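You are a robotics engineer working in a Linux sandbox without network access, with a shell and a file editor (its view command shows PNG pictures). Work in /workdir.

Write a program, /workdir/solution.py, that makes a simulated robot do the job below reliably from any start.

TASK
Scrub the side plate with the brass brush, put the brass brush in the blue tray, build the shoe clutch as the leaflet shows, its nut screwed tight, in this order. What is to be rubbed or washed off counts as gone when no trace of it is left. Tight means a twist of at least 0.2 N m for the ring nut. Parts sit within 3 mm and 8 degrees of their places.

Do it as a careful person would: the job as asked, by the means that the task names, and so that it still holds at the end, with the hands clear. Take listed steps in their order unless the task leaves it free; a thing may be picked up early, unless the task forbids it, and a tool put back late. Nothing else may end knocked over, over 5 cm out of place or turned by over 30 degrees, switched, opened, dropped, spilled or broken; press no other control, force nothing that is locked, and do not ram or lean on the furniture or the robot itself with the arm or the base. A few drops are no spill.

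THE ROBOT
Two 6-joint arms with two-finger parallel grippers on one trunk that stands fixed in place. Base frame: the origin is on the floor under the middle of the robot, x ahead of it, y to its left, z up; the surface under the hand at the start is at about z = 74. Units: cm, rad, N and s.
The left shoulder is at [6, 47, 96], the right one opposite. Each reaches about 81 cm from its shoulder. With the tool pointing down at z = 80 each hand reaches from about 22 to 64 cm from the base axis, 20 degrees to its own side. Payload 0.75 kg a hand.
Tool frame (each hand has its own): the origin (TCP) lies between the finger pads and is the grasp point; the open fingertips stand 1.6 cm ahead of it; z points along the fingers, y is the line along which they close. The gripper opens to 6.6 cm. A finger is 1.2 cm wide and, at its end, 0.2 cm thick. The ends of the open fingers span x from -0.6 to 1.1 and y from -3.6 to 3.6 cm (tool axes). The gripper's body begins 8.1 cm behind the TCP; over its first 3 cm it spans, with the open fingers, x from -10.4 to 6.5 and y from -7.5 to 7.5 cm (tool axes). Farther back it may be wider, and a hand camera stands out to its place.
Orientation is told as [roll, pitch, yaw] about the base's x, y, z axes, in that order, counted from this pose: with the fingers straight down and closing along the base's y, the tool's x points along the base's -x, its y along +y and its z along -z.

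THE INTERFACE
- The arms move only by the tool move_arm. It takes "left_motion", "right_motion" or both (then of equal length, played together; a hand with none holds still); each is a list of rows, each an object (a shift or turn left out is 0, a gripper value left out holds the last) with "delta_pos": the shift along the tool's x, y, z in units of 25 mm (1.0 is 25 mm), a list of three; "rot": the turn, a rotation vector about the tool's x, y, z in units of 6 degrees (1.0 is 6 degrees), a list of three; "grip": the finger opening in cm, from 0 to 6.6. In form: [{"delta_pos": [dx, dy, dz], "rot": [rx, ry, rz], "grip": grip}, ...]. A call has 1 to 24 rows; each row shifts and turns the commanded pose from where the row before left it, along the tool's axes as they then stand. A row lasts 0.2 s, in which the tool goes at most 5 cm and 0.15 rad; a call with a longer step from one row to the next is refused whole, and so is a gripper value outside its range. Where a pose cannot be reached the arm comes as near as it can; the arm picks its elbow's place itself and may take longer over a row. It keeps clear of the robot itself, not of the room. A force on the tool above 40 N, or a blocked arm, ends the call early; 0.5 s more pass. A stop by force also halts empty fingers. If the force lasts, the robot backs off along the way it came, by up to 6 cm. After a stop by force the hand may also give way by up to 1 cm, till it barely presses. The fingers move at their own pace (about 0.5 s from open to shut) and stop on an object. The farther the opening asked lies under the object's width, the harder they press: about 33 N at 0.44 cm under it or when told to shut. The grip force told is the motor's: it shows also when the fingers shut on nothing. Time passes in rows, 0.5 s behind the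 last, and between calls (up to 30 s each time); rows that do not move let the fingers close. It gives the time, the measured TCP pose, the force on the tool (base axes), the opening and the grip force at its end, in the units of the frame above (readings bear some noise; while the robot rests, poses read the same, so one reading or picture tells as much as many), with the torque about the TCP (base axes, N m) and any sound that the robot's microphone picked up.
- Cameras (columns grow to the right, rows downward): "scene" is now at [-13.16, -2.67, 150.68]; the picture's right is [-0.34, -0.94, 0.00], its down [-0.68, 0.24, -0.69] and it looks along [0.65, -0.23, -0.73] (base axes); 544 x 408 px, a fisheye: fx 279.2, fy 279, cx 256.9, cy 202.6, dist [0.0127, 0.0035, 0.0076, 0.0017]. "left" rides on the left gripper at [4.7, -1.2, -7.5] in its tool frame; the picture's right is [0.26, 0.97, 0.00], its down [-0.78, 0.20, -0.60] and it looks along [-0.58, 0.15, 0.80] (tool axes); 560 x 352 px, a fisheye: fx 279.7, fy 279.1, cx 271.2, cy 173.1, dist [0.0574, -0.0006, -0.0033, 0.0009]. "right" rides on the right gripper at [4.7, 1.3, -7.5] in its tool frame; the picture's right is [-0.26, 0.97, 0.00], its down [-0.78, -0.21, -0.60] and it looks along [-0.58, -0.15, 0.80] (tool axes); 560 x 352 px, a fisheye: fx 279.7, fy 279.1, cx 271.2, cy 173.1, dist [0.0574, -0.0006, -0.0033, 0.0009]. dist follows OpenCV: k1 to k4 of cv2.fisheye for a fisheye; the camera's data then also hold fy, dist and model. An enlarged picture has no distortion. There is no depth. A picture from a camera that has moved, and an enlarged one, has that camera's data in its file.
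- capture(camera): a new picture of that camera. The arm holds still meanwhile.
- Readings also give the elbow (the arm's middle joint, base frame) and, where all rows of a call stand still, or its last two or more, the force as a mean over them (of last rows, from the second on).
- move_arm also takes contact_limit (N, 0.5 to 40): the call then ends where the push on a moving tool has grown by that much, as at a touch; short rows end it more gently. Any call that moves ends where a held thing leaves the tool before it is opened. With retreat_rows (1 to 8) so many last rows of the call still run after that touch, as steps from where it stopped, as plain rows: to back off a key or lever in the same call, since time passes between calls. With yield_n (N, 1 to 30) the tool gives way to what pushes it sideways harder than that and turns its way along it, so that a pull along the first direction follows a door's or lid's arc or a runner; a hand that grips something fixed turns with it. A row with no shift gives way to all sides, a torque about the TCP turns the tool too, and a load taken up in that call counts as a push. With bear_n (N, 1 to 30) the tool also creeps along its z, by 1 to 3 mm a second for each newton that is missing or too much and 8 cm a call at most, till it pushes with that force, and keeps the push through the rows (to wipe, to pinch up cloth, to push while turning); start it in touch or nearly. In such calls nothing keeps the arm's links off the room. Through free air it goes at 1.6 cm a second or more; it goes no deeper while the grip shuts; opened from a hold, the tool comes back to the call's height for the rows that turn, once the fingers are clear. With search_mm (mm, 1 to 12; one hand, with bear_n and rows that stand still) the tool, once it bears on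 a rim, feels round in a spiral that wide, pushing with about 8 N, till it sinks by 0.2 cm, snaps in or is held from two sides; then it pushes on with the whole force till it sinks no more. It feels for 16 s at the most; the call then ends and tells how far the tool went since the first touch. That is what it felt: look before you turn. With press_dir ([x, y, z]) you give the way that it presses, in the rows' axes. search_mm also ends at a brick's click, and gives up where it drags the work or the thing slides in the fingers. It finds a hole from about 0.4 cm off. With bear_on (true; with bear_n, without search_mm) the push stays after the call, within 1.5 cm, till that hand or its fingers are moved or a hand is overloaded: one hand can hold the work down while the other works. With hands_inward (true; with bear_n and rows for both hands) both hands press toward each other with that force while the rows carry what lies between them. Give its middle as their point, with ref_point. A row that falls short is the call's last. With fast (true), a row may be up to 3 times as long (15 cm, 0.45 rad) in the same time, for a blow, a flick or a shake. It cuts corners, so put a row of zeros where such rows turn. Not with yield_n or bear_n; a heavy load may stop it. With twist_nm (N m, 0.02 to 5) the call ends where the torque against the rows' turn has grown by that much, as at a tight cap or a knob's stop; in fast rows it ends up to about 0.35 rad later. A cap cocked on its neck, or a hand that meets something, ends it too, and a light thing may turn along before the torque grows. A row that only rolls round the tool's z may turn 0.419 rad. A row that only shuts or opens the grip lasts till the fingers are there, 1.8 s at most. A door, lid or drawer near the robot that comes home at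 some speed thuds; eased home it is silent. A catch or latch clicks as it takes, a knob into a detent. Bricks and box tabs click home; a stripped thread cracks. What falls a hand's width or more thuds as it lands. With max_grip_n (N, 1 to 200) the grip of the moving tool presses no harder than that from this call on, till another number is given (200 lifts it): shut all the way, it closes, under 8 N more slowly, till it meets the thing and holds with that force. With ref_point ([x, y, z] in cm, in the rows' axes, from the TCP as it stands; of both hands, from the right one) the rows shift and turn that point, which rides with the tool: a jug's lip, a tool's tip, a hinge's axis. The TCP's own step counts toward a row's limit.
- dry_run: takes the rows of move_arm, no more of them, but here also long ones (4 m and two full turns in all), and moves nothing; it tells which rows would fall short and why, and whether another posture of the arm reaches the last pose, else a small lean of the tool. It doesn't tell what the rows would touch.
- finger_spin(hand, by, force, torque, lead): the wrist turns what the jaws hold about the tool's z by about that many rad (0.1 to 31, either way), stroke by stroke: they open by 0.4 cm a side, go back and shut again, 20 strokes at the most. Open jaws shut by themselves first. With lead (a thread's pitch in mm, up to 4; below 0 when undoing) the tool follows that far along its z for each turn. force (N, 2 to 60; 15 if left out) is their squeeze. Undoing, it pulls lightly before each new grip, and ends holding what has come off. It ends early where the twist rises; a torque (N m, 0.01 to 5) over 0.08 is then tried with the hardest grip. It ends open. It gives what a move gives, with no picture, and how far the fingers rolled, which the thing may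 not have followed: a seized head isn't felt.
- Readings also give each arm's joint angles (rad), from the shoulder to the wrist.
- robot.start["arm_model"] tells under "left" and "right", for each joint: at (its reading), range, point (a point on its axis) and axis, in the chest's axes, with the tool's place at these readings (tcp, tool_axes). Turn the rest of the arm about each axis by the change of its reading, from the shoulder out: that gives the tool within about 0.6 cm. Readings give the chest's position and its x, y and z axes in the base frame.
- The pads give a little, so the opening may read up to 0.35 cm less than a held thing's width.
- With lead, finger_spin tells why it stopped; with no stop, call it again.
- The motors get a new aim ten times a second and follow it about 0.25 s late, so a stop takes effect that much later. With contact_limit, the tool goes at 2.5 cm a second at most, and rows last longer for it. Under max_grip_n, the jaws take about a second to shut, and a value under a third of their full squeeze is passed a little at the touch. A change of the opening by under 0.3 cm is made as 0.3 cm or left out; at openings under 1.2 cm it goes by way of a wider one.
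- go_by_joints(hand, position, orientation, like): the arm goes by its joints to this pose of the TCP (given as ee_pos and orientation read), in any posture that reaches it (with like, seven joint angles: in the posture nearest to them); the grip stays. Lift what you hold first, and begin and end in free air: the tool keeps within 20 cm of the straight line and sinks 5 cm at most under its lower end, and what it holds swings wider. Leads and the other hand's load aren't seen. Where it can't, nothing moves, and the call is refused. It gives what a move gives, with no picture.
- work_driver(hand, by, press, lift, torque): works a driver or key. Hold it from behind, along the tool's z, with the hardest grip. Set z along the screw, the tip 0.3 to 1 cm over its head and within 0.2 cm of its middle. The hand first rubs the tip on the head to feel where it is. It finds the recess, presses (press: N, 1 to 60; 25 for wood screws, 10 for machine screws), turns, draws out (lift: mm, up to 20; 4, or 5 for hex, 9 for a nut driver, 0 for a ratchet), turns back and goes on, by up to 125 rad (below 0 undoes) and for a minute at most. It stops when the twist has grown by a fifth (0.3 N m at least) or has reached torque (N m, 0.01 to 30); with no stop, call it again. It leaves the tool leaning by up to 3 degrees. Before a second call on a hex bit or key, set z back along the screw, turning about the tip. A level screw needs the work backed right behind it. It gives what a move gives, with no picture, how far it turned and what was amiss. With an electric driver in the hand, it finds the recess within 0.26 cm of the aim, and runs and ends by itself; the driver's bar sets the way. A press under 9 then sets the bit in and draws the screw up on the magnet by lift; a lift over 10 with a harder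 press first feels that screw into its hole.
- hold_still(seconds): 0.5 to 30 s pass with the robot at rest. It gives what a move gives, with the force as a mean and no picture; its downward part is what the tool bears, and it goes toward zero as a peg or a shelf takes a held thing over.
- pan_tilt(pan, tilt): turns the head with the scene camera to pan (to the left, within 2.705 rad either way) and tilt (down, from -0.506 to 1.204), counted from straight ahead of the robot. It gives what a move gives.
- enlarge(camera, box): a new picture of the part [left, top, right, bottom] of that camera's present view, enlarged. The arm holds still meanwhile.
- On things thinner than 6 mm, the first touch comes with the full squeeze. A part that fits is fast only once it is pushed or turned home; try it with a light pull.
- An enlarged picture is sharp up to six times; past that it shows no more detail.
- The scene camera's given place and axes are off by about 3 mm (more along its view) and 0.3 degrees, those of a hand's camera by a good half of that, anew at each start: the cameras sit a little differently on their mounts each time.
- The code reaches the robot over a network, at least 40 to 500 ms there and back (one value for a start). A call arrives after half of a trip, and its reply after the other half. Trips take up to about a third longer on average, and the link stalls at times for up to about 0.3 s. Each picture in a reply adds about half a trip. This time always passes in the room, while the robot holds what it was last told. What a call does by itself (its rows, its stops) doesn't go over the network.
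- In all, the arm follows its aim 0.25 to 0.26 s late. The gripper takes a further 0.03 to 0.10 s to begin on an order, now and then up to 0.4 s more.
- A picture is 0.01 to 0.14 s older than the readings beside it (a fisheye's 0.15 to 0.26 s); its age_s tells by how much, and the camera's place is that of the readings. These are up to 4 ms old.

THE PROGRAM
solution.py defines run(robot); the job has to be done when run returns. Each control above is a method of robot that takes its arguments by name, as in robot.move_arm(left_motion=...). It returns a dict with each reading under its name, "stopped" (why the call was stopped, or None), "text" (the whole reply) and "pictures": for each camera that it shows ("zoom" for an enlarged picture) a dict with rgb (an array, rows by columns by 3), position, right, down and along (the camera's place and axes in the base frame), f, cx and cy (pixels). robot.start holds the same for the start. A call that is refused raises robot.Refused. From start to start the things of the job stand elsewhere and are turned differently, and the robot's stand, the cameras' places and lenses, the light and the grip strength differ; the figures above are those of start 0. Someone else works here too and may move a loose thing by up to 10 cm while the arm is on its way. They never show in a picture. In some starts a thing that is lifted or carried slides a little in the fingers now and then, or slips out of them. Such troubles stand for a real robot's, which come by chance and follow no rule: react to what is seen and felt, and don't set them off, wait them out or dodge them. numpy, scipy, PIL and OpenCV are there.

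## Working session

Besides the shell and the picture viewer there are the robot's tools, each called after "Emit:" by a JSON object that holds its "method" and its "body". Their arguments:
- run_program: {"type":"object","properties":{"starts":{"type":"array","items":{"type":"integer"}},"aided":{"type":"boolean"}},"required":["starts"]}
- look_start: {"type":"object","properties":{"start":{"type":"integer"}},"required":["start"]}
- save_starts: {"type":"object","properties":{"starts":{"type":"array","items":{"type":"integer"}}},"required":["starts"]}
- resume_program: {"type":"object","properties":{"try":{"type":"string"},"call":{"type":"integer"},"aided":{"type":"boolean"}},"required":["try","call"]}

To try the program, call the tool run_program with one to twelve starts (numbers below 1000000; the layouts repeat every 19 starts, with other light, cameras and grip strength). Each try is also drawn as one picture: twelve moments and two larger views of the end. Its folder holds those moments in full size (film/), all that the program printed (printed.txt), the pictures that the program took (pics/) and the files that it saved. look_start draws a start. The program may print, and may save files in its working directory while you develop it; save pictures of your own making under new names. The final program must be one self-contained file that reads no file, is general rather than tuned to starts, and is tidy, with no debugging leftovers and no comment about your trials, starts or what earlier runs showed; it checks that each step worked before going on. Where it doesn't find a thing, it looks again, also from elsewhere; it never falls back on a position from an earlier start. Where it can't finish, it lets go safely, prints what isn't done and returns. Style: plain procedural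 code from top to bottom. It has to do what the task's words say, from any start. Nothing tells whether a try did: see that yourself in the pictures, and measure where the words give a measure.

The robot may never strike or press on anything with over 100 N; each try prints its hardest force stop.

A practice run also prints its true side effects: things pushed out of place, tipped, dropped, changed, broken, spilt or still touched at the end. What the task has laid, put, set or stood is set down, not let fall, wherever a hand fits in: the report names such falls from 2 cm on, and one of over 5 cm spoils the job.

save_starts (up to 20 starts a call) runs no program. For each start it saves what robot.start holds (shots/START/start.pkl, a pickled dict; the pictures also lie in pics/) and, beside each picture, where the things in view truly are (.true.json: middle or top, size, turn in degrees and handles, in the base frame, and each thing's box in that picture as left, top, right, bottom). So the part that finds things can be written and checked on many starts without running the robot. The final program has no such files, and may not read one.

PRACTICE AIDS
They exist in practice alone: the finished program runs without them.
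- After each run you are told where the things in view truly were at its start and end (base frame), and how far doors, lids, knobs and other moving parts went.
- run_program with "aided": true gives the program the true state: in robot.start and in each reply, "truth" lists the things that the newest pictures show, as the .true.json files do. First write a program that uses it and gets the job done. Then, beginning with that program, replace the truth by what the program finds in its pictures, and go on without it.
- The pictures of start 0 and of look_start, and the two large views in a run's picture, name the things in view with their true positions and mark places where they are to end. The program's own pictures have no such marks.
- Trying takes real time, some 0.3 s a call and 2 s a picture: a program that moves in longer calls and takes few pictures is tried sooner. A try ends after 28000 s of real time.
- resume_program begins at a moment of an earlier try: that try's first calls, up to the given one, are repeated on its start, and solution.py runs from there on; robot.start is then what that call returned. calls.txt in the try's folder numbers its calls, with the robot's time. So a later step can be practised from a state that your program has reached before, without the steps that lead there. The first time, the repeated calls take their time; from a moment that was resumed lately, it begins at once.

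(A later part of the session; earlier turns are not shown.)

```bash
cd /workdir; cat src/i_build.py src/y_main.py; cat log_tail.py; cat lg.sh
```

```text
# ---------------------------------------------------------------- building the clutch

SHAFT_STEP, THREAD_PITCH, NUT_OPENING = 8.04, 0.175, 4.6
TIGHT = 0.2  # N m


def at_height(goal, z):
    return raised_by(goal, pose_of("holder")[2, 3] + z - goal[2, 3])


def misfit(name, goal):
    """How far beside and how far above their places the holes of a part are, at the worst."""
    holes = HOLES[world[name][0]["name"]]
    error = apply(pose_of(name), holes) - apply(goal, holes)
    return norm(error[:, :2], axis=1).max(), error[:, 2].max()


def hover(robot, hand, goal, look, tolerance):
    """Bring the load to a pose in free air, correcting by sight till its holes are in line."""
    for _ in range(5):
        settle(robot, hand, load_to(hand, goal))
        look()
        if misfit(arms[hand]["holds"], goal)[0] < tolerance:
            break


def sink(robot, hand, goal, look):
    """Lower the load straight down, then if need be toward the goal and harder. Gives whether it went down."""
    name = arms[hand]["holds"]
    for harder in (False, True):
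        above = (pose_of(name) - goal)[2, 3]
        aim = raised_by(goal, max(above - 0.9, -0.3)) if harder else raised_by(pose_of(name), -above)
        follow(robot, hand, straight(tool_pose(hand), load_to(hand, aim), 0.35))
        look()
        if misfit(name, goal)[1] < 0.3:
            return True
    return False


def slip_over(robot, hand, goal, top, depth, look, tolerance=0.07):
    """Bring the holes of the load over pins that end at height top, and so deep onto them."""
    for _ in range(4):
        hover(robot, hand, at_height(goal, top + 0.4), look, tolerance)
        if sink(robot, hand, at_height(goal, top - depth), look):
            return
        follow(robot, hand, [raised_by(tool_pose(hand), 0.5)])
    raise Failed(f"the {arms[hand]['holds']} does not go on")


def approach_holder(robot, hand, goal):
    travel(robot, hand, viewpoint(hand, load_to(hand, goal)))
    look_at(robot, hand, "holder", 2.5)
    travel(robot, hand, load_to(hand, goal))
    look_at(robot, hand, "holder", 0.8)


def check_seat(robot, hand, name, seat):
    """Look whether a part that was let go lies in its seat, and count it as built if so."""
    count_as_built(name, seat)
    picture = hand_picture(robot, hand, middle_of("holder"), 7)
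    seen, _ = fit(picture, world["holder"][0], [pose_of("holder")], 0.8, (), (0.5, 0.05))
    count_as_loose(name)
    picture = seen_from(picture, pose_of("holder") @ inverse(seen) @ camera_pose(picture))
    world[name] = (LOOSE[name], see_thing(picture, hand, name, 0.8))
    beside, above = misfit(name, seat)
    if beside > 0.2 or not -0.5 < above < 0.2:
        raise Failed(f"the {name} lies {beside:.1f} cm beside and {above:.1f} cm above its seat")
    count_as_built(name, seat)


def fit_shoe(robot, name):
    hand, goal = fetch(robot, name, [raised_by(seat, 0.6) for seat in seats_for(name)], GRASPS["shoe"], 3.0)

    def look():
        look_at(robot, hand, "holder")

    approach_holder(robot, hand, at_height(goal, PIN_TOP + 1.3))
    slip_over(robot, hand, goal, PIN_TOP, 0.7, look)
    if not any(sink(robot, hand, goal, look) or tries and misfit(name, goal)[0] < 0.12 for tries in range(3)):
        raise Failed(f"the {name} does not go on its second pin")
    let_go(robot, hand, 0.7)
    check_seat(robot, hand, name, at_height(goal, DISC_TOP))


def fit_plate(robot):
    """Bring the tipped plate over the shaft and onto the pin beside the fingers; let go, it drops on the others."""
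    hand, seat = fetch(robot, "plate", [on_holder(SHAFT_TOP + 1, a) for a in (0, 120, 240)], GRASPS["plate"], 0.5)
    outward = unit(apply(seat @ inverse(arms[hand]["in_hand"]), TIP) * [1, 1, 0] - seat[:3, 3] * [1, 1, 0])
    pin = max(apply(seat, HOLES["plate"]), key=lambda hole: hole @ outward)
    goal = turned_about(seat, pin, rad(PLATE_TIP) * np.cross(UP, outward))

    def look():
        look_at(robot, hand, "holder")

    approach_holder(robot, hand, at_height(goal, SHAFT_TOP + 1.5))
    hover(robot, hand, at_height(goal, SHAFT_TOP + 0.8), look, 0.3)
    go(robot, hand, load_to(hand, at_height(goal, PIN_TOP + 2)))
    look()
    slip_over(robot, hand, goal, PIN_TOP + (goal - seat)[2, 3], 0.5, look)
    let_go(robot, hand, 0.7)
    check_seat(robot, hand, "plate", at_height(seat, PLATE_SEAT))


def fit_drum(robot):
    """The drum hides the shaft from the hand that holds it, so the other hand watches from the side.

    The arm cannot raise it out there, so it comes from above and from the shoulder's side, and only sinks."""
    hand, goal = fetch(robot, "drum", [on_holder(DRUM_SEAT, a) for a in range(0, 360, 10)], GRASPS["drum"], 9.0)
    watcher, inward = other(hand), polar(-1, np.degrees(bearing(hand, goal[:3, 3])))

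    def look(reach=0.6):
        check_load(hand)
        picture = hand_picture(robot, watcher, middle_of("drum"), 9)
        arms[hand]["in_hand"] = inverse(tool_pose(hand)) @ see_thing(picture, watcher, "drum", reach)
        carry_along(hand)

    def over_shaft(short, height):
        return load_to(hand, shifted(at_height(goal, SHAFT_TOP + height), short * inward))

    stations = [] if is_on_shaft("drum") else [(0.7, 3.0), (0.2, 2.0), (0, 1.2), (0, 0.6)]
    if stations:
        travel(robot, hand, over_shaft(2.5, 4.0))
    aim_camera(robot, watcher, middle_of("holder") + 3 * UP, rad(20), 29)
    for reach in (3.0, 0.4):
        look_at(robot, watcher, "holder", reach)
    look(2.5 if stations else 1.0)
    for short, height in stations:
        go(robot, hand, over_shaft(short, height))
        look(0.9)
    for z in (SHAFT_TOP - 1.0, SHAFT_STEP - 1.0, DRUM_SEAT + 1.8, DRUM_SEAT):
        if (pose_of("drum") - at_height(goal, z))[2, 3] > 0 and not any(sink(robot, hand, at_height(goal, z), look) for _ in range(4)):
            break
    if not is_on_shaft("drum"):
        raise Failed("the drum does not go on")
    let_go(robot, hand)
    check_seat(robot, watcher, "drum", goal)


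def fit_nut(robot):
    """Set the nut on the end of the shaft, till it rests on the thread.

    Its faces look alike, but only one takes the thread; upside down, it slides on down to the drum."""
    if is_on_shaft("nut") and middle_of("nut")[2] < on_holder(THREAD_TOP)[2, 3]:
        world["nut"] = (NUT, posed_at(NUT, middle_of("nut"), OVERTURNED))
        done.add("finding the nut's top")
    either_way = "finding the nut's top" not in done and lean_of(pose_of("nut")) > rad(60)
    ways = (UPRIGHT, OVERTURNED) if either_way else (UPRIGHT,)
    goals = [on_holder(THREAD_TOP + NUT_HEIGHT / 2, a) @ posed_at(NUT, O, way) for a in range(0, 360, 10) for way in ways]
    hand, goal = fetch(robot, "nut", goals, GRASPS["nut"], 2.5)
    if goal[2, 2] < 0:
        flip = posed_at(NUT, NUT["middle"], OVERTURNED)
        goal, arms[hand]["in_hand"] = goal @ flip, arms[hand]["in_hand"] @ flip
        carry_along(hand)

    def look():
        look_at(robot, hand, "holder")

    approach_holder(robot, hand, at_height(goal, SHAFT_TOP + 1.6))
    slip_over(robot, hand, goal, SHAFT_TOP, 0.7, look)
    let_go(robot, hand)
    check_seat(robot, hand, "nut", goal)


def fit_next_part(robot):
    wanted = [name for name in LOOSE if name not in built and seats_for(name)]
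    name = min(wanted, key=lambda name: norm(middle_of(name) - middle_of("holder")) if name in world else np.inf)
    search_for(robot, name)
    if name in SHOES and name not in built:
        fit_shoe(robot, name)
    elif name not in built:
        {"plate": fit_plate, "drum": fit_drum, "nut": fit_nut}[name](robot)


def best_stroke(nut):
    """The hand and grasp with the most room to turn the nut, and four yaws of the nut along their stroke."""
    yaws, strokes = rad(np.arange(-270, 270, 3)), []
    poses = np.array([frame(nut[:3, 3], rot_z(yaw)) for yaw in yaws])
    things = things_near(nut[:3, 3], 30, but=["nut"])
    for hand, (grasp, _, _) in itertools.product(HANDS, pinches(0.5 * UP, polar(1, 0), 0, (33, 40, 45, 50, 55))):
        fingers, body = hand_gaps(poses @ grasp, OPEN, things)
        elbow = joints_for(hand, as_read(hand, poses @ grasp))[:, 2]
        free = (joint_room(hand, poses @ grasp) > 0.03) & (elbow > 0.6) & (fingers > 0.2) & (body > 1.5)
        for is_free, run in itertools.groupby(range(len(yaws)), free.__getitem__):
            run = yaws[list(run)]
            if is_free and len(run) > 5:
                stations = run.mean() + min(np.ptp(run), rad(96)) * np.linspace(0.5, -0.5, 4)
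                strokes.append((min(len(run), 50) - 10 * grasp[2, 2] - 10 * (grasp[2, 0] > 0), hand, grasp, stations))
    if not strokes:
        raise Failed("no hand can turn the nut")
    return max(strokes, key=lambda stroke: stroke[0])[1:]


def turn_nut_down(robot, heights):
    """Turn the nut stroke by stroke about its own axis, noting its height, till the pads slip on it at its seat.

    Gives by how much the twist has grown there."""
    hand, grasp, yaws = best_stroke(on_holder(NUT_SEAT))
    arm, errors = arms[hand], {}

    def tool(yaw, rise=0.0):
        return frame(on_holder(heights[-1] + rise)[:3, 3], rot_z(yaw)) @ grasp

    def swing(stations, rise):
        """The way round the nut by these yaws; the arm's error differs from one to the next."""
        marks, path = [arm["read"] @ inverse(grasp)], []
        for yaw in stations:
            arm.update(errors.get(yaw, {}))
            marks.append(as_read(hand, tool(yaw, rise)) @ inverse(grasp))
        for start, end in zip(marks, marks[1:]):
            count = rows_between(start, end, swing=0.135)
            path += [as_true(hand, between(start, end, k / count) @ grasp) for k in range(1, count + 1)]
        return path

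    def look(yaw, reach):
        """Note the arm's error at a yaw; a change of it means that the holder has crept, and holds for all yaws."""
        picture = look_at(robot, hand, "holder", reach)
        if yaw in errors:
            creep = arm["offset"] - errors[yaw]["offset"]
            errors.update({key: dict(error, offset=error["offset"] + creep) for key, error in errors.items()})
        errors[yaw] = dict(offset=arm["offset"], twist=arm["twist"])
        return picture

    def measure(picture, span):
        """How much higher than expected the nut is seen."""
        found = fit_above(picture, NUT, on_holder(heights[-1]), np.arange(-span, span + 0.01, 0.025))
        return found[0] if found else 0.0

    park(robot, other(hand))
    travel(robot, hand, backed_off(tool(yaws[0]), 3.5), NUT_OPENING)
    look_at(robot, hand, "holder", 2.5)
    go(robot, hand, tool(yaws[0], 0.9))
    rises = []
    for yaw in yaws:
        move(robot, hand, swing([yaw], 0.9))
        rises.append(measure(look(yaw, 1.5), 1.2))
    if heights[-1] > THREAD_TOP - 0.15 and abs(np.median(rises)) > 0.5:
        raise Failed("the nut does not rest on the thread")
    heights[-1] = max(heights[-1] + np.median(rises), NUT_SEAT)
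    twists, growth, stations, turned, misses = [], [], yaws, 0.0, 0
    while len(growth) < 16 and not (len(growth) > 5 and min(growth[-4:]) > 0.22):
        move(robot, hand, swing(stations[::-1][1:], 0.0))
        heights[-1] = max(heights[-1] + 0.5 * measure(look(stations[0], 0.9), 0.3), NUT_SEAT)
        for _ in range(3):
            if norm((tool_pose(hand) - tool(stations[0]))[:3, 3]) > 0.2:
                follow(robot, hand, [tool(stations[0])])
                look(stations[0], 0.6)
        set_grip(robot, hand, 0)
        if 2.2 < arm["width"] < 3.1:
            advance = THREAD_PITCH * np.ptp(stations) / (2 * np.pi)
            follow(robot, hand, swing(stations[1:], -advance - 0.05))
            turned, twist = turned + advance, arm["torque"][2]
            heights.append(max(heights[-1] - advance, NUT_SEAT))
            world["nut"] = (NUT, on_holder(heights[-1]))
            if heights[-1] < NUT_SEAT + 0.3 and twists:
                growth.append(twist - np.median(twists))
            else:
                twists.append(twist)
        else:
            misses += 1
        set_grip(robot, hand, NUT_OPENING)
        if misses > 3:
            raise Failed("the fingers miss the nut")
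        if turned > 2.5 or turned > 0.5 and heights[-1] > THREAD_TOP - 0.2:
            raise Failed("the nut does not come down the thread")
        stations = yaws[2:] if growth and growth[-1] > 0.13 and heights[-1] < NUT_SEAT + 0.15 else yaws
    let_go(robot, hand, 0.4)
    return np.median(growth[-5:])


def screw_nut(robot):
    """While it is turned the nut counts as loose; after a trouble it stays so unless it has taken the thread."""
    heights = [built["nut"][1][2, 3]]
    count_as_loose("nut")
    try:
        if turn_nut_down(robot, heights) < TIGHT:
            doubts.append("the nut is down on the drum, but the twist was not felt to grow enough")
        done.add("tightening")
    finally:
        if heights[-1] < THREAD_TOP - 0.2:
            count_as_built("nut", on_holder(heights[-1]))


# ---------------------------------------------------------------- the job

STEPS = (("scrubbing the side plate", scrub_plate, lambda: "scrubbing" in done),
         ("putting the brush in the tray", stow_brush, brush_is_in_tray),
         ("fitting the parts", fit_next_part, lambda: len(built) == 6),
         ("screwing the nut tight", screw_nut, lambda: "tightening" in done))


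def steps_left():
    return [(title, step) for title, step, is_done in STEPS if not is_done()]


def get_ready(robot):
    for hand in HANDS:
        move(robot, hand, by_joints(hand, tool_pose(hand), park_pose(hand)), OPEN)
        if arms[hand]["calibration"] < 0.8:
            calibrate_camera(hand, robot.capture(camera=hand)["pictures"][hand])
    robot.pan_tilt(pan=0.03, tilt=0.9)
    head["lens"] = robot.capture(camera="scene")["pictures"]["scene"]


def clear_hands(robot):
    for action, hand in itertools.product((free_hand, park), HANDS):
        with contextlib.suppress(Failed, robot.Refused):
            action(robot, hand)


def run(robot):
    """Look over the bench and do the first step that is not done, again and again; after a trouble, clear the hands first."""
    wake_arms(robot)
    troubles, went_well = 0, True
    for _ in range(40):
        try:
            if not head:
                get_ready(robot)
            if not went_well:
                clear_hands(robot)
            if not hand_with("brush"):
                for hand in HANDS:
                    park(robot, hand)
                survey(robot)
            if not steps_left() or troubles > 15:
                break
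            steps_left()[0][1](robot)
            went_well = True
            for arm in arms.values():
                arm["tried"].clear()
        except (Failed, robot.Refused) as trouble:
            print("Trouble:", trouble)
            troubles, went_well = troubles + 1, False
    else:
        clear_hands(robot)
    for doubt in doubts:
        print(f"Not sure: {doubt}.")
    print("Not done: " + ", ".join(title for title, _ in steps_left()) + "." if steps_left() else "The job is done.")
# ---- development only
import pickle, time as _time, os as _os
_LOG = open("log.txt", "w"); _N = [0, 0.0]; _T = []
np.set_printoptions(precision=2, suppress=True, linewidth=200)
def say(*a):
    print(f"[{_N[0]} {_N[1]:.0f}]", *a, file=_LOG, flush=True)
class Spy:
    def __init__(s, r): s.r = r; s.start = r.start; s.Refused = r.Refused; s.last = r.start
    def __getattr__(s, n):
        def call(**k):
            rep = getattr(s.r, n)(**k); _N[0] += 1; _N[1] = rep.get("t", _N[1])
            if "left_ee_pos" in rep: s.last = rep
            if n in ("enlarge", "capture"): _T[:] = rep.get("truth") or []
            odd = [l for l in rep["text"].split("\n") if not l.startswith(("left_", "right_", "t:", "chest", "head pan", "truth", "stops so far", "stopped in row")) and "joints allow" not in l and n not in ("enlarge", "capture")]
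            if rep.get("stopped") or odd: say("  !", n, rep.get("stopped"), " | ".join(odd)[:400])
            return rep
        return call
def _state(): return dict(arms={h: {k: v for k, v in a.items() if k != "lens"} for h, a in arms.items()}, world={n: (t["name"], p) for n, (t, p) in world.items()}, built={n: (t["name"], p) for n, (t, p) in built.items()})
_zoom = zoom
def zoom(robot, camera, lens, point, radius):
    p = _zoom(robot, camera, lens, point, radius); p["n"] = _N[0]
    q = {k: v for k, v in p.items() if k != "rgb"}; q["jpg"] = cv2.imencode(".jpg", p["rgb"], [1, 97])[1]
    with open("looks.pkl", "ab") as f: pickle.dump(dict(n=_N[0], camera=camera, pic=q, state=_state(), truth=list(_T)), f)
    return p
_fit = fit
def fit(picture, thing, guesses, reach, *a, **k):
    pose, q = _fit(picture, thing, guesses, reach, *a, **k)
    g = min(guesses, key=lambda g: norm(g - pose))
    if "mask" in picture: say("    fit", thing["name"], f"q{q:.2f}", "d", apply(pose, thing["middle"]) - apply(g, thing["middle"]), "r", np.degrees(turn_vector(pose @ inverse(g))).round(1), len(guesses))
    with open("looks.pkl", "ab") as f: pickle.dump(dict(fit=picture.get("n"), name=thing["name"], pose=inverse(camera_pose(picture)) @ pose, q=q), f)
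    return pose, q
_follow = follow
def follow(robot, hand, path, opening=None, **o):
    a = arms[hand]; w0 = a["way"].copy(); s = tool_pose(hand); ok = _follow(robot, hand, path, opening, **o); T = tool_pose(hand)
    dq = (joints_for(hand, a["read"]) - joints_for(hand, as_read(hand, path[-1]))) * 1000
    say("  move", hand[0], len(path), "to", path[-1][:3, 3], "by", path[-1][:3, 3] - s[:3, 3], "err", T[:3, 3] - path[-1][:3, 3], "dq", " ".join(f"{d:.0f}{'*' if x != y else ''}" for d, x, y in zip(dq, w0, a["way"])), "F", np.round(robot.last[hand + "_contact_force"]), f"w{a['width']:.2f} e{joints_for(hand, a['read'])[2]:.2f} s{strain(hand, T):.0f} tz{robot.last[hand + '_torque'][2]:.2f} g{robot.last[hand + '_grip_force']:.1f}", "" if ok else "STOP")
    return ok
def _traced(name, show=None):
    f = globals()[name]
    def g(*a, **k):
        say(name, *[x for x in a if isinstance(x, (str, float, int))]); t = _time.process_time()
        try: r = f(*a, **k)
        except Failed as e: say(name, "FAILED", e); raise
        if show: say("   ->", name, show(a, r), f"cpu{_time.process_time() - t:.1f}")
        return r
    globals()[name] = g
def _pit(T): return f"p{np.degrees(np.arccos(-T[2, 2])):.0f}{'f' if T[2, 0] > .1 else ''}"
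_traced("plan_move", lambda a, r: "none" if not r[1] else f"{r[1]} merit {r[0]:.2f} {_pit(pose_of(a[0]) @ r[2]['pose'])}>{_pit(r[3] @ r[2]['pose'])} to {r[3][:3, 3]} yaw {np.degrees(yaw_of(r[3])):.0f} goal {r[4]}")
_traced("survey", lambda a, r: {n: (middle_of(n).round(1).tolist(), round(np.degrees(lean_of(pose_of(n))))) for n in world if n not in ("surroundings",)})
_traced("take", lambda a, r: f"w {arms[a[1]]['width']} of {a[3]['width']} in hand d {apply(arms[a[1]]['in_hand'] @ a[3]['pose'], TIP) - TIP} r {np.degrees(turn_vector(arms[a[1]]['in_hand'] @ a[3]['pose'])).round(1)}")
_traced("best_stroke", lambda a, r: f"{r[0]} {_pit(r[1])} {np.degrees(r[2])}")
_traced("fit_above", lambda a, r: r and round(r[0], 2))
_traced("turn_nut_down", lambda a, r: r)
_traced("drag_nearer")
_traced("plan_hand_over", lambda a, r: f"merit {r[0]:.2f} " + (f"{r[1][0]} at {r[1][2][:3, 3]} goal {r[2] is not None}" if r[1] else ""))
_traced("rusty_sectors", lambda a, r: r.astype(int))
_traced("scrub_sector", lambda a, r: r)
for _n in ("put_down", "let_go", "check_seat", "slip_over", "sink", "approach_holder", "hand_over", "set_aside", "free_hand", "look_from_hand", "find_on_holder", "fit_shoe", "fit_plate", "fit_drum", "fit_nut"): _traced(_n)
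_correct = correct_hand
def correct_hand(hand, T):
    _correct(hand, T); a = arms[hand]; say("    hand", hand[0], "off", a["offset"], "twist", np.degrees(turn_vector(a["twist"])).round(1), "band", (a["band"] * 1000).round())
_misfit = misfit
def misfit(name, goal):
    r = _misfit(name, goal); holes = HOLES[world[name][0]["name"]]
    say("    misfit", f"z{goal[2, 3] - BOARD_Z:.2f}", *(apply(pose_of(name), holes) - apply(goal, holes)), "r", np.degrees(turn_vector(pose_of(name) @ inverse(goal))).round(1))
    return r
def truth(*names): return [(t["name"][:12], t.get("centre"), t.get("yaw"), t.get("tilt")) for t in _T if any(n in t["name"] for n in names) and "centre" in t and "board" not in t["name"]]
_look_at = look_at
def look_at(robot, hand, fixture, reach=0.4):
    r = _look_at(robot, hand, fixture, reach)
    if "drum" in built and "nut" in world and fixture == "holder": say("    NUT", f"z{pose_of('nut')[2, 3] - BOARD_Z:.2f}", truth("nut", "drive"))
    return r
def _step(f):
    def g(robot):
        say("=====", f.__name__)
        try: f(robot); say("OK", f.__name__)
        except Exception as e: say("FAILED STEP", f.__name__, repr(e)); raise
    return g
STEPS = tuple((t, _step(f), d) for t, f, d in STEPS)
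_run = run
def after(robot): pass
def before(robot): pass
def run(robot):
    robot = Spy(robot); before(robot); _run(robot); say("END", steps_left()); after(robot)
#!/bin/bash
# lg.sh run first last : compact log
awk -v a=$2 -v b=$3 '{n=substr($1,2)+0; if(n>=a&&n<=b)print}' runs/$1/log.txt | grep -v "    hand [lr] off\|    fit \|> survey" | sed -E 's/ dq .* F / F /; s/ tz.* g/ g/; s/ +/ /g; s/\[ /[/g; s/ \]/]/g' | cut -c1-${4:-150}
```

```bash
cd /workdir; cat src/e_survey.py; cat dev.py t_state.py
```

```text
# ---------------------------------------------------------------- surveying the bench
# A view is a camera that stands still: a function that enlarges a place, and the pictures taken so far.

SHOES = ("shoe 1", "shoe 2", "shoe 3")
LOOSE = {"brush": BRUSH, **dict.fromkeys(SHOES, SHOE), "plate": PLATE, "drum": DRUM, "nut": NUT}
UPRIGHT, OVERTURNED = np.eye(3), rot_x(np.pi)
WAYS_TO_LIE = {
    "shoe": [UPRIGHT, OVERTURNED, rot_x(np.pi / 2) @ rot_z(rad(52)), rot_x(-np.pi / 2) @ rot_z(rad(52))],
    "nut": [UPRIGHT, rot_x(np.pi / 2)],
    "drum": [UPRIGHT, OVERTURNED],
    "plate": [UPRIGHT],
    "brush": [UPRIGHT, rot_x(np.pi / 2), rot_x(-np.pi / 2), OVERTURNED],
}
PLATE_SEAT, DRUM_SEAT, THREAD_TOP = DISC_TOP + SHOE_HEIGHT, 3.4, 9.2
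NUT_SEAT = DRUM_SEAT + DRUM_HEIGHT
head = {}
last_seen = {}


def pose_of(name):
    return world[name][1]


def middle_of(name):
    return apply(pose_of(name), world[name][0]["middle"])


def missing(names):
    return [name for name in names if name not in world and name not in built]


def things_near(point, radius, but=()):
    return [(thing, pose) for name, (thing, pose) in world.items()
            if name not in but and norm(apply(pose, thing["middle"]) - point) < radius + thing["radius"]]


def gap_to(things, points):
    gaps = [clearance(thing, apply(inverse(pose), points)) for thing, pose in things]
    return np.min(gaps, 0) if gaps else np.full(points.shape[:-1], np.inf)


def posed_at(thing, point, axes):
    return frame(point - axes @ thing["middle"], axes)


def on_holder(z, degrees=0.0):
    return pose_of("holder") @ frame(z * UP, rot_z(rad(degrees)))


def seats_for(name):
    """Where a part may go now; nowhere before its turn."""
    if name in SHOES:
        taken = [yaw_of(seat) for _, seat in built.values()]
        return [on_holder(DISC_TOP, a) for a in (0, 120, 240) if all(abs(wrap(rad(a) - b)) > 1 for b in taken)]
    turn_and_height = {"plate": (3, PLATE_SEAT), "drum": (4, DRUM_SEAT), "nut": (5, THREAD_TOP)}.get(name)
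    return [on_holder(turn_and_height[1])] if turn_and_height and turn_and_height[0] == len(built) else []


def assembly_shape():
    """The holder with the parts that are built onto it, as one shape."""
    edges, rings, rods = [HOLDER["edges"]], HOLDER["rings"][:2], list(HOLDER["rods"])
    for part, seat in built.values():
        angle, z = np.degrees(yaw_of(seat)), seat[2, 3]
        edges.append(np.c_[apply(seat, part["edges"][:, :3]), part["edges"][:, 3:] @ seat[:3, :3].T])
        (rods if part["rods"] else rings).extend(tuple(np.add(ring, (0, 0, 0, 0, angle, angle, z, z))) for ring in part["rings"])
    return shape("holder", edges, HOLDER["middle"], HOLDER["radius"], rings, HOLDER["boxes"], rods)


def count_as_built(name, seat):
    world.pop(name, None)
    built[name] = (LOOSE[name], inverse(pose_of("holder")) @ seat)
    world["holder"] = (assembly_shape(), pose_of("holder"))


def count_as_loose(name):
    part, seat = built.pop(name)
    world.update({"holder": (assembly_shape(), pose_of("holder")), name: (part, pose_of("holder") @ seat)})


def brought_to_rest(thing, pose, direction, supports):
    """Slide a pose along a direction to where it touches the supports, if possible on all sides of its middle."""
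    slides, skin = np.arange(-5, 5, 0.05), apply(pose, thing["skin"])
    gaps, gaps_below = (gap_to(supports, skin + slides[:, None, None] * direction - down * UP) for down in (0, 0.1))
    spread = (skin - apply(pose, thing["middle"])) @ np.array([polar(1, a) for a in range(0, 360, 30)]).T
    borne = (gaps < 0.35) & (gaps_below < gaps - 0.05)
    topples = np.where(borne[..., None], spread, -9).max(1).min(1) < -0.5
    return shifted(pose, slides[np.argmin(np.abs(gaps.min(1)) + 0.45 * topples + 0.03 * np.abs(slides))] * direction)


def colour_masks(picture):
    red, blue = tints(picture)
    wood = (np.abs(red - 0.18) < 0.12) & (np.abs(blue + 0.28) < 0.11)
    bright = picture["rgb"][..., 0] > 100
    if wood.sum() > 1000:
        red, blue = red - np.median(red[wood]) + 0.18, blue - np.median(blue[wood]) - 0.28
        bright = picture["rgb"][..., 0] > 0.8 * np.median(picture["rgb"][wood, 0])
    grey = (red > -0.07) & (red < 0.12) & (np.abs(blue - 0.07) < 0.115)
    return dict(wood=wood, green=(red < -0.08) & (blue < 0), red=(red > 0.5) & (blue > -0.25), grey=grey,
                blue=(red < -0.35) & (blue > 0.45), orange=(red > 0.45) & (blue < -0.25) & bright,
                plate=grey | ((red > -0.07) & (red < 0.25) & (np.abs(blue + 0.02) < 0.15)))


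def bench_mask(picture, back=19.5):
    """The pixels that show the board and the table around it, so far back, without the basket."""
    pixels = np.dstack(np.meshgrid(*map(np.arange, picture["rgb"].shape[1::-1])))
    x, y, _ = np.moveaxis(apply(inverse(pose_of("board")), on_plane(picture, pixels, BOARD_Z + 1)), -1, 0)
    return (x > -25) & (x < back) & (y > -48) & (y < 44) & ((y < 27.5) | (x < 0)) & ~picture.get("mask", np.False_)


def patches(picture, mask, z, least):
    """The patches of a mask that cover at least so many cm2 at height z, largest first: (area, points, core)."""
    mask = cv2.morphologyEx(mask.astype(np.uint8), cv2.MORPH_OPEN, np.ones((3, 3)))
    (count, labels), depth, found = cv2.connectedComponents(mask), cv2.distanceTransform(mask, cv2.DIST_L2, 5), []
    for label in range(1, count):
        pixels = np.argwhere(labels == label)[:, ::-1]
        corners = on_plane(picture, pixels.mean(0) + [[0, 0], [1, 0], [0, 1]], z)
        area = len(pixels) * norm(np.cross(corners[1] - corners[0], corners[2] - corners[0]))
        if area >= least:
            points = on_plane(picture, pixels, z)
            found.append((area, points, points[depth[labels == label].argmax()]))
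    return sorted(found, key=lambda patch: -patch[0])


def main_patch(picture, mask, z, least):
    """The points of the largest patch and of those near it, or None."""
    found = [points for _, points, _ in patches(picture, mask, z, least)]
    return np.vstack([points for points in found if norm(points.mean(0) - found[0].mean(0)) < 14]) if found else None


def outline_of(points):
    """The middle of the least rectangle around points, and the direction of its long side."""
    (x, y), (length, width), degrees = cv2.minAreaRect(points[:, :2].astype(np.float32))
    return np.array([x, y, points[0, 2]]), rad(degrees + 90 * (width > length))


def is_plausible(picture, thing, pose):
    """Whether a fit lies on the bench, is no shoe that is known, and holds more in its outline than bare bench."""
    masks, middle = colour_masks(picture), apply(pose, thing["middle"])
    bare, outline = masks["wood"] | masks["green"], painted(picture, [apply(pose, thing["skin"])], 2)
    return bare[outline].mean() < 0.7 and gap_to(things_near(middle, 0) if thing is SHOE else [world["surroundings"]], middle) > 0.2


def head_view(robot):
    return (lambda point, radius: zoom(robot, "scene", head["lens"], point, radius)), []


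def close_up(view, point, radius):
    """An enlarged picture of a place; an earlier one of this view serves if it shows it."""
    enlarge, pictures = view
    for picture in pictures:
        pixel, margin = project(picture, point), radius * picture["f"] / norm(point - picture["position"])
        if (pixel > margin).all() and (pixel < np.array(picture["rgb"].shape[1::-1]) - margin).all():
            return picture
    pictures.append(enlarge(point, radius))
    return pictures[-1]


def fit_standing(picture, thing, point, yaws, z, others=()):
    guesses = [frame([point[0], point[1], z], rot_z(yaw)) for yaw in yaws]
    pose, quality = fit(picture, thing, guesses, 2.5, others, (1, 1, 1, 0.01, 0.01, 0.15))
    middle = on_plane(picture, project(picture, apply(pose, thing["middle"])), z + thing["middle"][2])
    return posed_at(thing, middle, rot_z(yaw_of(pose))), quality


def lying_poses(thing, point):
    """Groups of poses in which a loose thing may lie at a point, the likeliest first."""
    tips = [turn(polar(rad(24 if thing is not PLATE else 11), azimuth)) for azimuth in range(0, 360, 60)]
    ways = WAYS_TO_LIE[thing["name"]]
    for some_ways, some_tips in itertools.product((ways[:1], ways[1:]), ([UPRIGHT], tips)):
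        yield [posed_at(thing, point, tip @ rot_z(rad(yaw)) @ way) for way in some_ways for tip in some_tips
               for yaw in range(0, 120 if thing is PLATE else 360, 360 if thing["period"] == 0 and abs(way[2, 2]) > 0.5 else 15)]


def brush_poses(picture, points):
    """Poses that put the ends of the brush on the ends of its patch."""
    centre, yaw = outline_of(points)
    reach = (points - centre) @ polar(1, np.degrees(yaw))
    ends = project(picture, [points[reach < reach.min() + 0.6].mean(0), points[reach > reach.max() - 0.6].mean(0)])
    lines = []
    for rise, (tail, tip) in itertools.product(np.arange(-3.2, 3.3, 0.8), (ends, ends[::-1])):
        tail, tip = on_plane(picture, tail, centre[2] - rise), on_plane(picture, tip, centre[2] + rise)
        axes = rot_z(np.arctan2(*(tip - tail)[1::-1])) @ rot_y(-np.arcsin(unit(tip - tail)[2]))
        lines.append((abs(norm(tip - tail) - 16.6) + 0.1 * abs(rise), frame((tail + tip) / 2, axes)))
    return [[pose @ frame(axes=rot_x(rad(roll))) @ frame(-1.7 * UP) for roll in np.arange(0, 360, 22.5)
             for _, pose in sorted(lines, key=lambda found: found[0])[:10]]]


def flat_on_board(picture, pose):
    """The pose in which the brush looks as in this one, but lies on the board on its tail and its bristles."""
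    tail, tip = (on_plane(picture, project(picture, apply(pose, [x, 0, 1.68])), BOARD_Z + z) for x, z in ((-8.5, 0.35), (8.5, 2.0)))
    return frame((tail + tip) / 2, rot_z(np.arctan2(*(tip - tail)[1::-1])) @ rot_y(rad(-5.5))) @ frame(-1.68 * UP)


def fit_lying(picture, thing, groups, reach, keep):
    """Fit a loose thing from groups of guesses till one fits well, and let it rest on what is under it."""
    best, near = (None, 0.0), []
    for guesses in groups:
        if guesses and best[1] < 0.72:
            near = things_near(apply(guesses[0], thing["middle"]), thing["radius"] + 3, but=["surroundings", "board"])
            best = max(best, fit(picture, thing, guesses, reach, near, (1.0, 0.3), keep), key=lambda found: found[1])
    if best[0] is None:
        return best
    sight = unit(apply(best[0], thing["middle"]) - picture["position"])
    supports = [(dict(support, rings=[ring for ring in support["rings"] if ring[3] > 1]), pose) for support, pose in near]
    pose = brought_to_rest(thing, best[0], sight, supports + [world["board"]])
    resting = refine(picture, thing, pose, near, (4, 3, 2, 2), (0.15, 0.3))
    if thing is BRUSH and norm((pose - best[0])[:3, 3]) > 1.2:
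        flat = refine(picture, thing, flat_on_board(picture, best[0]), near, (6, 4, 3, 2, 2), (0.3, 0.3, 0.1, 0.01, 0.01, 0.03))
        return flat if flat[1] > resting[1] - 0.1 else resting
    return resting


def find_fixtures(view, overview):
    """Find the board, the holder and the tray."""
    masks = colour_masks(overview)
    if "board" not in world:
        grid = np.dstack(np.meshgrid(np.arange(10, 90, 0.5), np.arange(-50, 60, 0.5), [BOARD_Z], indexing="ij"))
        wood = sample(masks["wood"] - np.float32(2) * masks["green"], project(overview, grid))
        cover = cv2.boxFilter(wood, -1, (104, 64), borderType=cv2.BORDER_CONSTANT)
        pose, quality = fit_standing(overview, BOARD, grid[cover > cover.max() - 0.003].mean(0), [0], BOARD_Z)
        if quality < 0.4:
            raise Failed("the board is not clear to see")
        world.update(board=(BOARD, pose), surroundings=(surroundings_shape(pose), pose))
    for name, thing, colour in (("holder", assembly_shape(), "red"), ("tray", TRAY, "blue")):
        points = main_patch(overview, masks[colour] & bench_mask(overview), BOARD_Z + 1.3, 12)
        if points is None:
            raise Failed(f"the {name} is not in sight")
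        point, yaw = outline_of(points)
        yaws = [yaw] if thing is TRAY else yaw + np.pi / 2 * np.arange(4)
        if name in world:
            yaws = [min(yaws, key=lambda a: abs(wrap(a - yaw_of(pose_of(name)))))]
        picture = close_up(view, point + 2 * UP, 11)
        pose, quality = fit_standing(picture, thing, point, yaws, BOARD_Z)
        if name in world:
            again = fit_standing(picture, thing, pose_of(name)[:3, 3], [yaw_of(pose_of(name))], BOARD_Z)
            pose, quality = max(again, (pose, quality), key=lambda found: found[1])
        if name == "holder" and name in world and quality < 0.45:
            cover = [(DRUM, frame([point[0], point[1], BOARD_Z + z])) for z in (3, 5.5, 8)]
            pose, quality = max(fit_standing(picture, thing, point, yaws, BOARD_Z, cover), (pose, quality), key=lambda found: found[1])
        if quality < 0.3:
            raise Failed(f"the {name} is not clear to see")
        world[name] = (thing, pose)


def spun(thing, pose):
    """A pose, with the turns that a fit would not find by itself: the plate's yaw and the brush's roll."""
    if thing is BRUSH:
        level = rot_z(yaw_of(pose)) @ rot_y(-np.arcsin(pose[2, 0]))
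        return [posed_at(thing, apply(pose, thing["middle"]), level @ way) for way in WAYS_TO_LIE["brush"]]
    return [pose @ frame(axes=rot_z(rad(yaw))) for yaw in (range(-60, 60, 15) if thing is PLATE else [0])]


def fit_above(picture, thing, seat, rises):
    """Fit a part that is straight above a seat by one of the rises. Gives that rise and its turn, or None."""
    guesses = [raised_by(pose, rise) for rise in rises[::6] for pose in spun(thing, seat)]
    pose, quality = fit(picture, thing, guesses, 0.3, [world["holder"]], (0.3, 0.05), 5)
    track = project(picture, apply(seat, thing["middle"]) + rises[:, None] * UP)
    off = norm(track - project(picture, apply(pose, thing["middle"])), axis=1) * norm(seat[:3, 3] - picture["position"]) / picture["f"]
    return (rises[off.argmin()], pose[:3, :3]) if quality > 0.5 and off.min() < (0.6 if thing is DRUM else 0.25) else None


def find_on_holder(view, name):
    """Look for a part in its seat, where it counts as built, or stuck on its way there."""
    thing, picture = LOOSE[name], close_up(view, middle_of("holder") + 2 * UP, 10)
    lowest, highest, play = (-1.2, 1.3, 0.45) if thing is NUT else (0, 6.8 if thing is DRUM else 5.2, 0.25)
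    for seat in seats_for(name):
        found = fit_above(picture, thing, seat, np.arange(lowest, highest, 0.05))
        if found:
            rise, axes = found
            change = turn_vector(seat[:3, :3].T @ axes) * [1, 1, thing["period"] != 0]
            if abs(rise) < play and norm(change) < rad(8):
                return count_as_built(name, seat)
            world[name] = (thing, posed_at(thing, apply(seat, thing["middle"]) + rise * UP, axes))
            return


def find_again(view, name):
    """Look for a thing where it was last known to be."""
    thing, pose = LOOSE[name], last_seen[name]
    if norm((pose - pose_of("holder"))[:2, 3]) < 6:
        find_on_holder(view, name)
    if missing([name]):
        pose, quality = fit_lying(close_up(view, apply(pose, thing["middle"]), thing["radius"] + 2), thing, [spun(thing, pose)], 1.0, 4)
        if quality > 0.62:
            world[name] = (thing, pose)


def find_at(view, names, seeds):
    """Look for things of one shape at these points."""
    thing, fits = LOOSE[names[0]], []
    for seed in seeds:
        if sum(quality > 0.72 for _, quality in fits) < len(names):
            picture = close_up(view, seed, thing["radius"] + 2)
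            pose, quality = fit_lying(picture, thing, lying_poses(thing, seed), 2.0, 5)
            if quality > 0.55 and is_plausible(picture, thing, pose):
                same = [k for k, (found, _) in enumerate(fits) if norm(apply(pose - found, thing["middle"])) < 1.5]
                fits.append(max([(pose, quality)] + [fits.pop(k) for k in same[::-1]], key=lambda found: found[1]))
    for name, (pose, _) in zip(names, sorted(fits, key=lambda found: -found[1])):
        world[name] = (thing, pose)


def find_by_patches(view, overview, mask, names, area):
    """Look for things of one shape, each covering about that area, in the patches of a mask."""
    known = things_near(O, np.inf, but=["board", "surroundings", "tray"])
    mask = mask & ~painted(overview, [apply(pose, thing["skin"]) for thing, pose in known], 2)
    found, seeds = patches(overview, mask, BOARD_Z + LOOSE[names[0]]["middle"][2] - 0.2, 0.3 * area), []
    for size, points, core in sorted(found, key=lambda patch: abs(np.log(patch[0] / area)))[:6]:
        count, criteria = int(np.clip(round(size / area), 1, 5)), (cv2.TERM_CRITERIA_MAX_ITER, 10, 0)
        centres = cv2.kmeans(points.astype(np.float32), count, None, criteria, 2, cv2.KMEANS_PP_CENTERS)[2].astype(float)
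        seeds += list(centres) + [core] * bool(norm(centres - core, axis=1).min() > 1.5)
    find_at(view, names, seeds)


def find_loose(view, overview):
    """Look for all the things that are missing."""
    for name in missing(last_seen):
        find_again(view, name)
    if missing(["plate"]):
        stand = apply(pose_of("board"), PLATE_STAND)
        pose, quality = fit_standing(close_up(view, stand, 7), PLATE, stand, rad(np.arange(0, 120, 15)), stand[2])
        if quality > 0.45 and norm(pose[:3, 3] - stand) < 0.8:
            world["plate"] = (PLATE, pose)
    masks = colour_masks(overview)
    points = main_patch(overview, masks["orange"] & bench_mask(overview), BOARD_Z + 1.6, 2)
    if missing(["brush"]) and points is not None:
        pose, quality = fit_lying(close_up(view, outline_of(points)[0], 11), BRUSH, brush_poses(overview, points), 0.6, 24)
        if quality > 0.4:
            world["brush"] = (BRUSH, pose)
    kinds = ((["drum"], "grey", 105), (["plate"], "plate", 60), (SHOES, "grey", 16), (["nut"], "grey", 7))
    for back, (names, colour, area) in itertools.product((16, 20), kinds):
        if missing(names):
            find_by_patches(view, overview, masks[colour] & bench_mask(overview, back), missing(names), area)


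def survey(robot):
    """See from the head where everything is that is not held or built in. The arms must be parked."""
    for name in LOOSE:
        if name in world and not hand_with(name):
            last_seen[name] = world.pop(name)[1]
    view = head_view(robot)
    overview = view[0](np.array([44.0, 0.0, BOARD_Z]), 42)
    find_fixtures(view, overview)
    find_loose(view, overview)


import glob,pickle,sys,time
for f in sorted(glob.glob('/workdir/src/[a-y]_*.py')): exec(compile(open(f).read(),f,'exec'))
def overlay(pic,items,k=1.5,others=()):
    im=cv2.resize(np.ascontiguousarray(pic['rgb']),None,fx=k,fy=k,interpolation=cv2.INTER_CUBIC)
    for j,(thing,pose) in enumerate(items):
        E=visible_edges(pic,thing,pose,[x for i,x in enumerate(items) if i!=j]+list(others))
        for u in project(pic,apply(pose,E[:,:3])): cv2.circle(im,(int((u[0]+.5)*k*8-4),int((u[1]+.5)*k*8-4)),8,[(0,255,0),(255,255,0),(0,255,255),(255,0,255)][j%4],-1,cv2.LINE_AA,3)
    return im
def sheet(ims,out='/workdir/v/a.png',cols=3,size=560):
    ims=[cv2.resize(im,(size,int(size*im.shape[0]/im.shape[1])),interpolation=cv2.INTER_AREA) for im in ims]
    h=max(i.shape[0] for i in ims); W=np.zeros((h*((len(ims)+cols-1)//cols),size*cols,3),np.uint8)
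    for j,im in enumerate(ims): W[j//cols*h:j//cols*h+im.shape[0],j%cols*size:j%cols*size+size]=im
    cv2.imwrite(out,W[...,::-1])
def label(im,text):
    im=np.ascontiguousarray(im).copy(); cv2.putText(im,text,(5,24),0,im.shape[1]/900,(255,255,0),2); return im
def rpose(r,h): return frame(r[h+'_ee_pos'],Rotation.from_euler('xyz',r[h+'_orientation']).as_matrix()@TOOL_DOWN)
np.set_printoptions(precision=2,suppress=True,linewidth=160)
def looks(run):
    L={}; f=open(f'/workdir/runs/{run}/looks.pkl','rb')
    while True:
        try: r=pickle.load(f)
        except EOFError: break
        if 'pic' in r:
            r['pic']['rgb']=cv2.imdecode(r['pic']['jpg'],1); r['fits']=[]; r['pic'].update({'mask':r['pic']['mask']>0} if 'mask' in r['pic'] else {}); L[r['n']]=r
        elif r['fit'] in L: L[r['fit']]['fits'].append((r['name'],camera_pose(L[r['fit']]['pic'])@r['pose'],r['q']))
    return L
SH=dict(holder=HOLDER,shoe=SHOE,plate=PLATE,drum=DRUM,nut=NUT,brush=BRUSH,tray=TRAY,board=BOARD,surroundings=surroundings_shape(frame((47.8,0,BOARD_Z))))
def show(run,ns,cols=3,size=560,fits=True):
    L=looks(run); ims=[]
    for n in ns:
        r=L[n]; best={}
        for nm,p,q in r['fits']:
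            if q>=best.get(nm,(0,0))[1]: best[nm]=(p,q)
        ims.append(label(overlay(r['pic'],[(SH[nm],p) for nm,(p,q) in best.items()] if fits else []),f"{n} "+" ".join(f"{nm} {q:.2f}" for nm,(p,q) in best.items())))
    sheet(ims,cols=cols,size=size)
from dev import *
import dev
def restore(run,n):
    L=looks(run); n=max(k for k in L if k<=n); st=L[n]['state']
    world.clear(); built.clear(); arms.clear(); arms.update(st['arms'])
    built.update({k:(SH[t],p) for k,(t,p) in st['built'].items()})
    world.update({k:(SH[t],p) for k,(t,p) in st['world'].items()}); world['holder']=(assembly_shape(),pose_of('holder')); world['surroundings']=(surroundings_shape(pose_of('board')),pose_of('board'))
    for a in arms.values(): a['tried']=[]
    return L
def explain(name,goals,grasps,rise,top=3):
    F=goal_options(name,goals,grasps,rise,HANDS); G=grasps.get('pose_at_goal',grasps['pose'])
    for h in HANDS:
        e,g=F[h]; print(h,'offset',arms[h]['offset'],'twist',np.degrees(turn_vector(arms[h]['twist'])).round(1))
        here=grasp_ease(h,name,pose_of(name),grasps)
        for k in np.argsort(grasps['cost']-e)[:top]:
            T=goals[g[k]]@G[k]; f,b=hand_gaps(T[None],grasps['width'][k]+.15,things_near(O,np.inf,but=[name]))
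            print(f"  k{k} goal{g[k]} ease {e[k]:.2f} here {here[k]:.2f} cost {grasps['cost'][k]:.2f} reach {reach_ease(h,name,T,rise):.2f} p{np.degrees(np.arccos(-T[2,2])):.0f} fing {f[0]:.2f} body {b[0]:.1f}",*[joints_for(h,as_read(h,x))[[1,2,4]] for x in (T,raised_by(T,rise),backed_off(T,4.5))])
```

```bash
cd /workdir; grep -n "=====\|FAILED STEP\|OK \|fit_plate\|END" runs/016_start66/log.txt | cut -c1-150 | head -60; ls runs/016_start66
```

```text
5:[12 7] ===== scrub_plate
59:[41 45] FAILED STEP scrub_plate Failed('the brush is not clear to see in the left hand')
75:[57 60] ===== scrub_plate
241:[164 260] OK scrub_plate
242:[164 260] ===== stow_brush
258:[174 276] OK stow_brush
262:[183 284] ===== fit_next_part
284:[193 297] FAILED STEP fit_next_part Failed('the fingers do not get around the shoe 3')
292:[203 303] ===== fit_next_part
301:[205 313] FAILED STEP fit_next_part Failed('the right arm did not get through: out of reach')
309:[216 322] ===== fit_next_part
331:[226 334] FAILED STEP fit_next_part Failed('the fingers do not get around the shoe 3')
339:[236 340] ===== fit_next_part
410:[269 381] OK fit_next_part
414:[276 385] ===== fit_next_part
470:[300 414] OK fit_next_part
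474:[307 418] ===== fit_next_part
574:[356 481] OK fit_next_part
578:[362 485] ===== fit_next_part
579:[362 485] fit_plate
653:[394 523] fit_plate FAILED the plate lies 0.4 cm beside and 1.0 cm above its seat
654:[394 523] FAILED STEP fit_next_part Failed('the plate lies 0.4 cm beside and 1.0 cm above its seat')
665:[401 529] ===== fit_next_part
666:[401 529] fit_plate
669:[401 529] fit_plate FAILED no hand can take the plate where it is to go
670:[401 529] FAILED STEP fit_next_part Failed('no hand can take the plate where it is to go')
678:[405 529] ===== fit_next_part
679:[405 529] fit_plate
682:[405 529] fit_plate FAILED no hand can take the plate where it is to go
683:[405 529] FAILED STEP fit_next_part Failed('no hand can take the plate where it is to go')
691:[409 529] ===== fit_next_part
692:[409 529] fit_plate
695:[409 529] fit_plate FAILED no hand can take the plate where it is to go
696:[409 529] FAILED STEP fit_next_part Failed('no hand can take the plate where it is to go')
704:[413 529] ===== fit_next_part
705:[413 529] fit_plate
708:[413 529] fit_plate FAILED no hand can take the plate where it is to go
709:[413 529] FAILED STEP fit_next_part Failed('no hand can take the plate where it is to go')
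717:[417 529] ===== fit_next_part
718:[417 529] fit_plate
721:[417 529] fit_plate FAILED no hand can take the plate where it is to go
722:[417 529] FAILED STEP fit_next_part Failed('no hand can take the plate where it is to go')
730:[421 529] ===== fit_next_part
731:[421 529] fit_plate
734:[421 529] fit_plate FAILED no hand can take the plate where it is to go
735:[421 529] FAILED STEP fit_next_part Failed('no hand can take the plate where it is to go')
743:[425 529] ===== fit_next_part
744:[425 529] fit_plate
747:[425 529] fit_plate FAILED no hand can take the plate where it is to go
748:[425 529] FAILED STEP fit_next_part Failed('no hand can take the plate where it is to go')
756:[429 529] ===== fit_next_part
757:[429 529] fit_plate
760:[429 529] fit_plate FAILED no hand can take the plate where it is to go
761:[429 529] FAILED STEP fit_next_part Failed('no hand can take the plate where it is to go')
769:[433 529] ===== fit_next_part
770:[433 529] fit_plate
773:[433 529] fit_plate FAILED no hand can take the plate where it is to go
774:[433 529] FAILED STEP fit_next_part Failed('no hand can take the plate where it is to go')
782:[437 529] ===== fit_next_part
783:[437 529] fit_plate
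calls.txt
film
film.png
log.txt
looks.pkl
pics
printed.txt
solution.py
```

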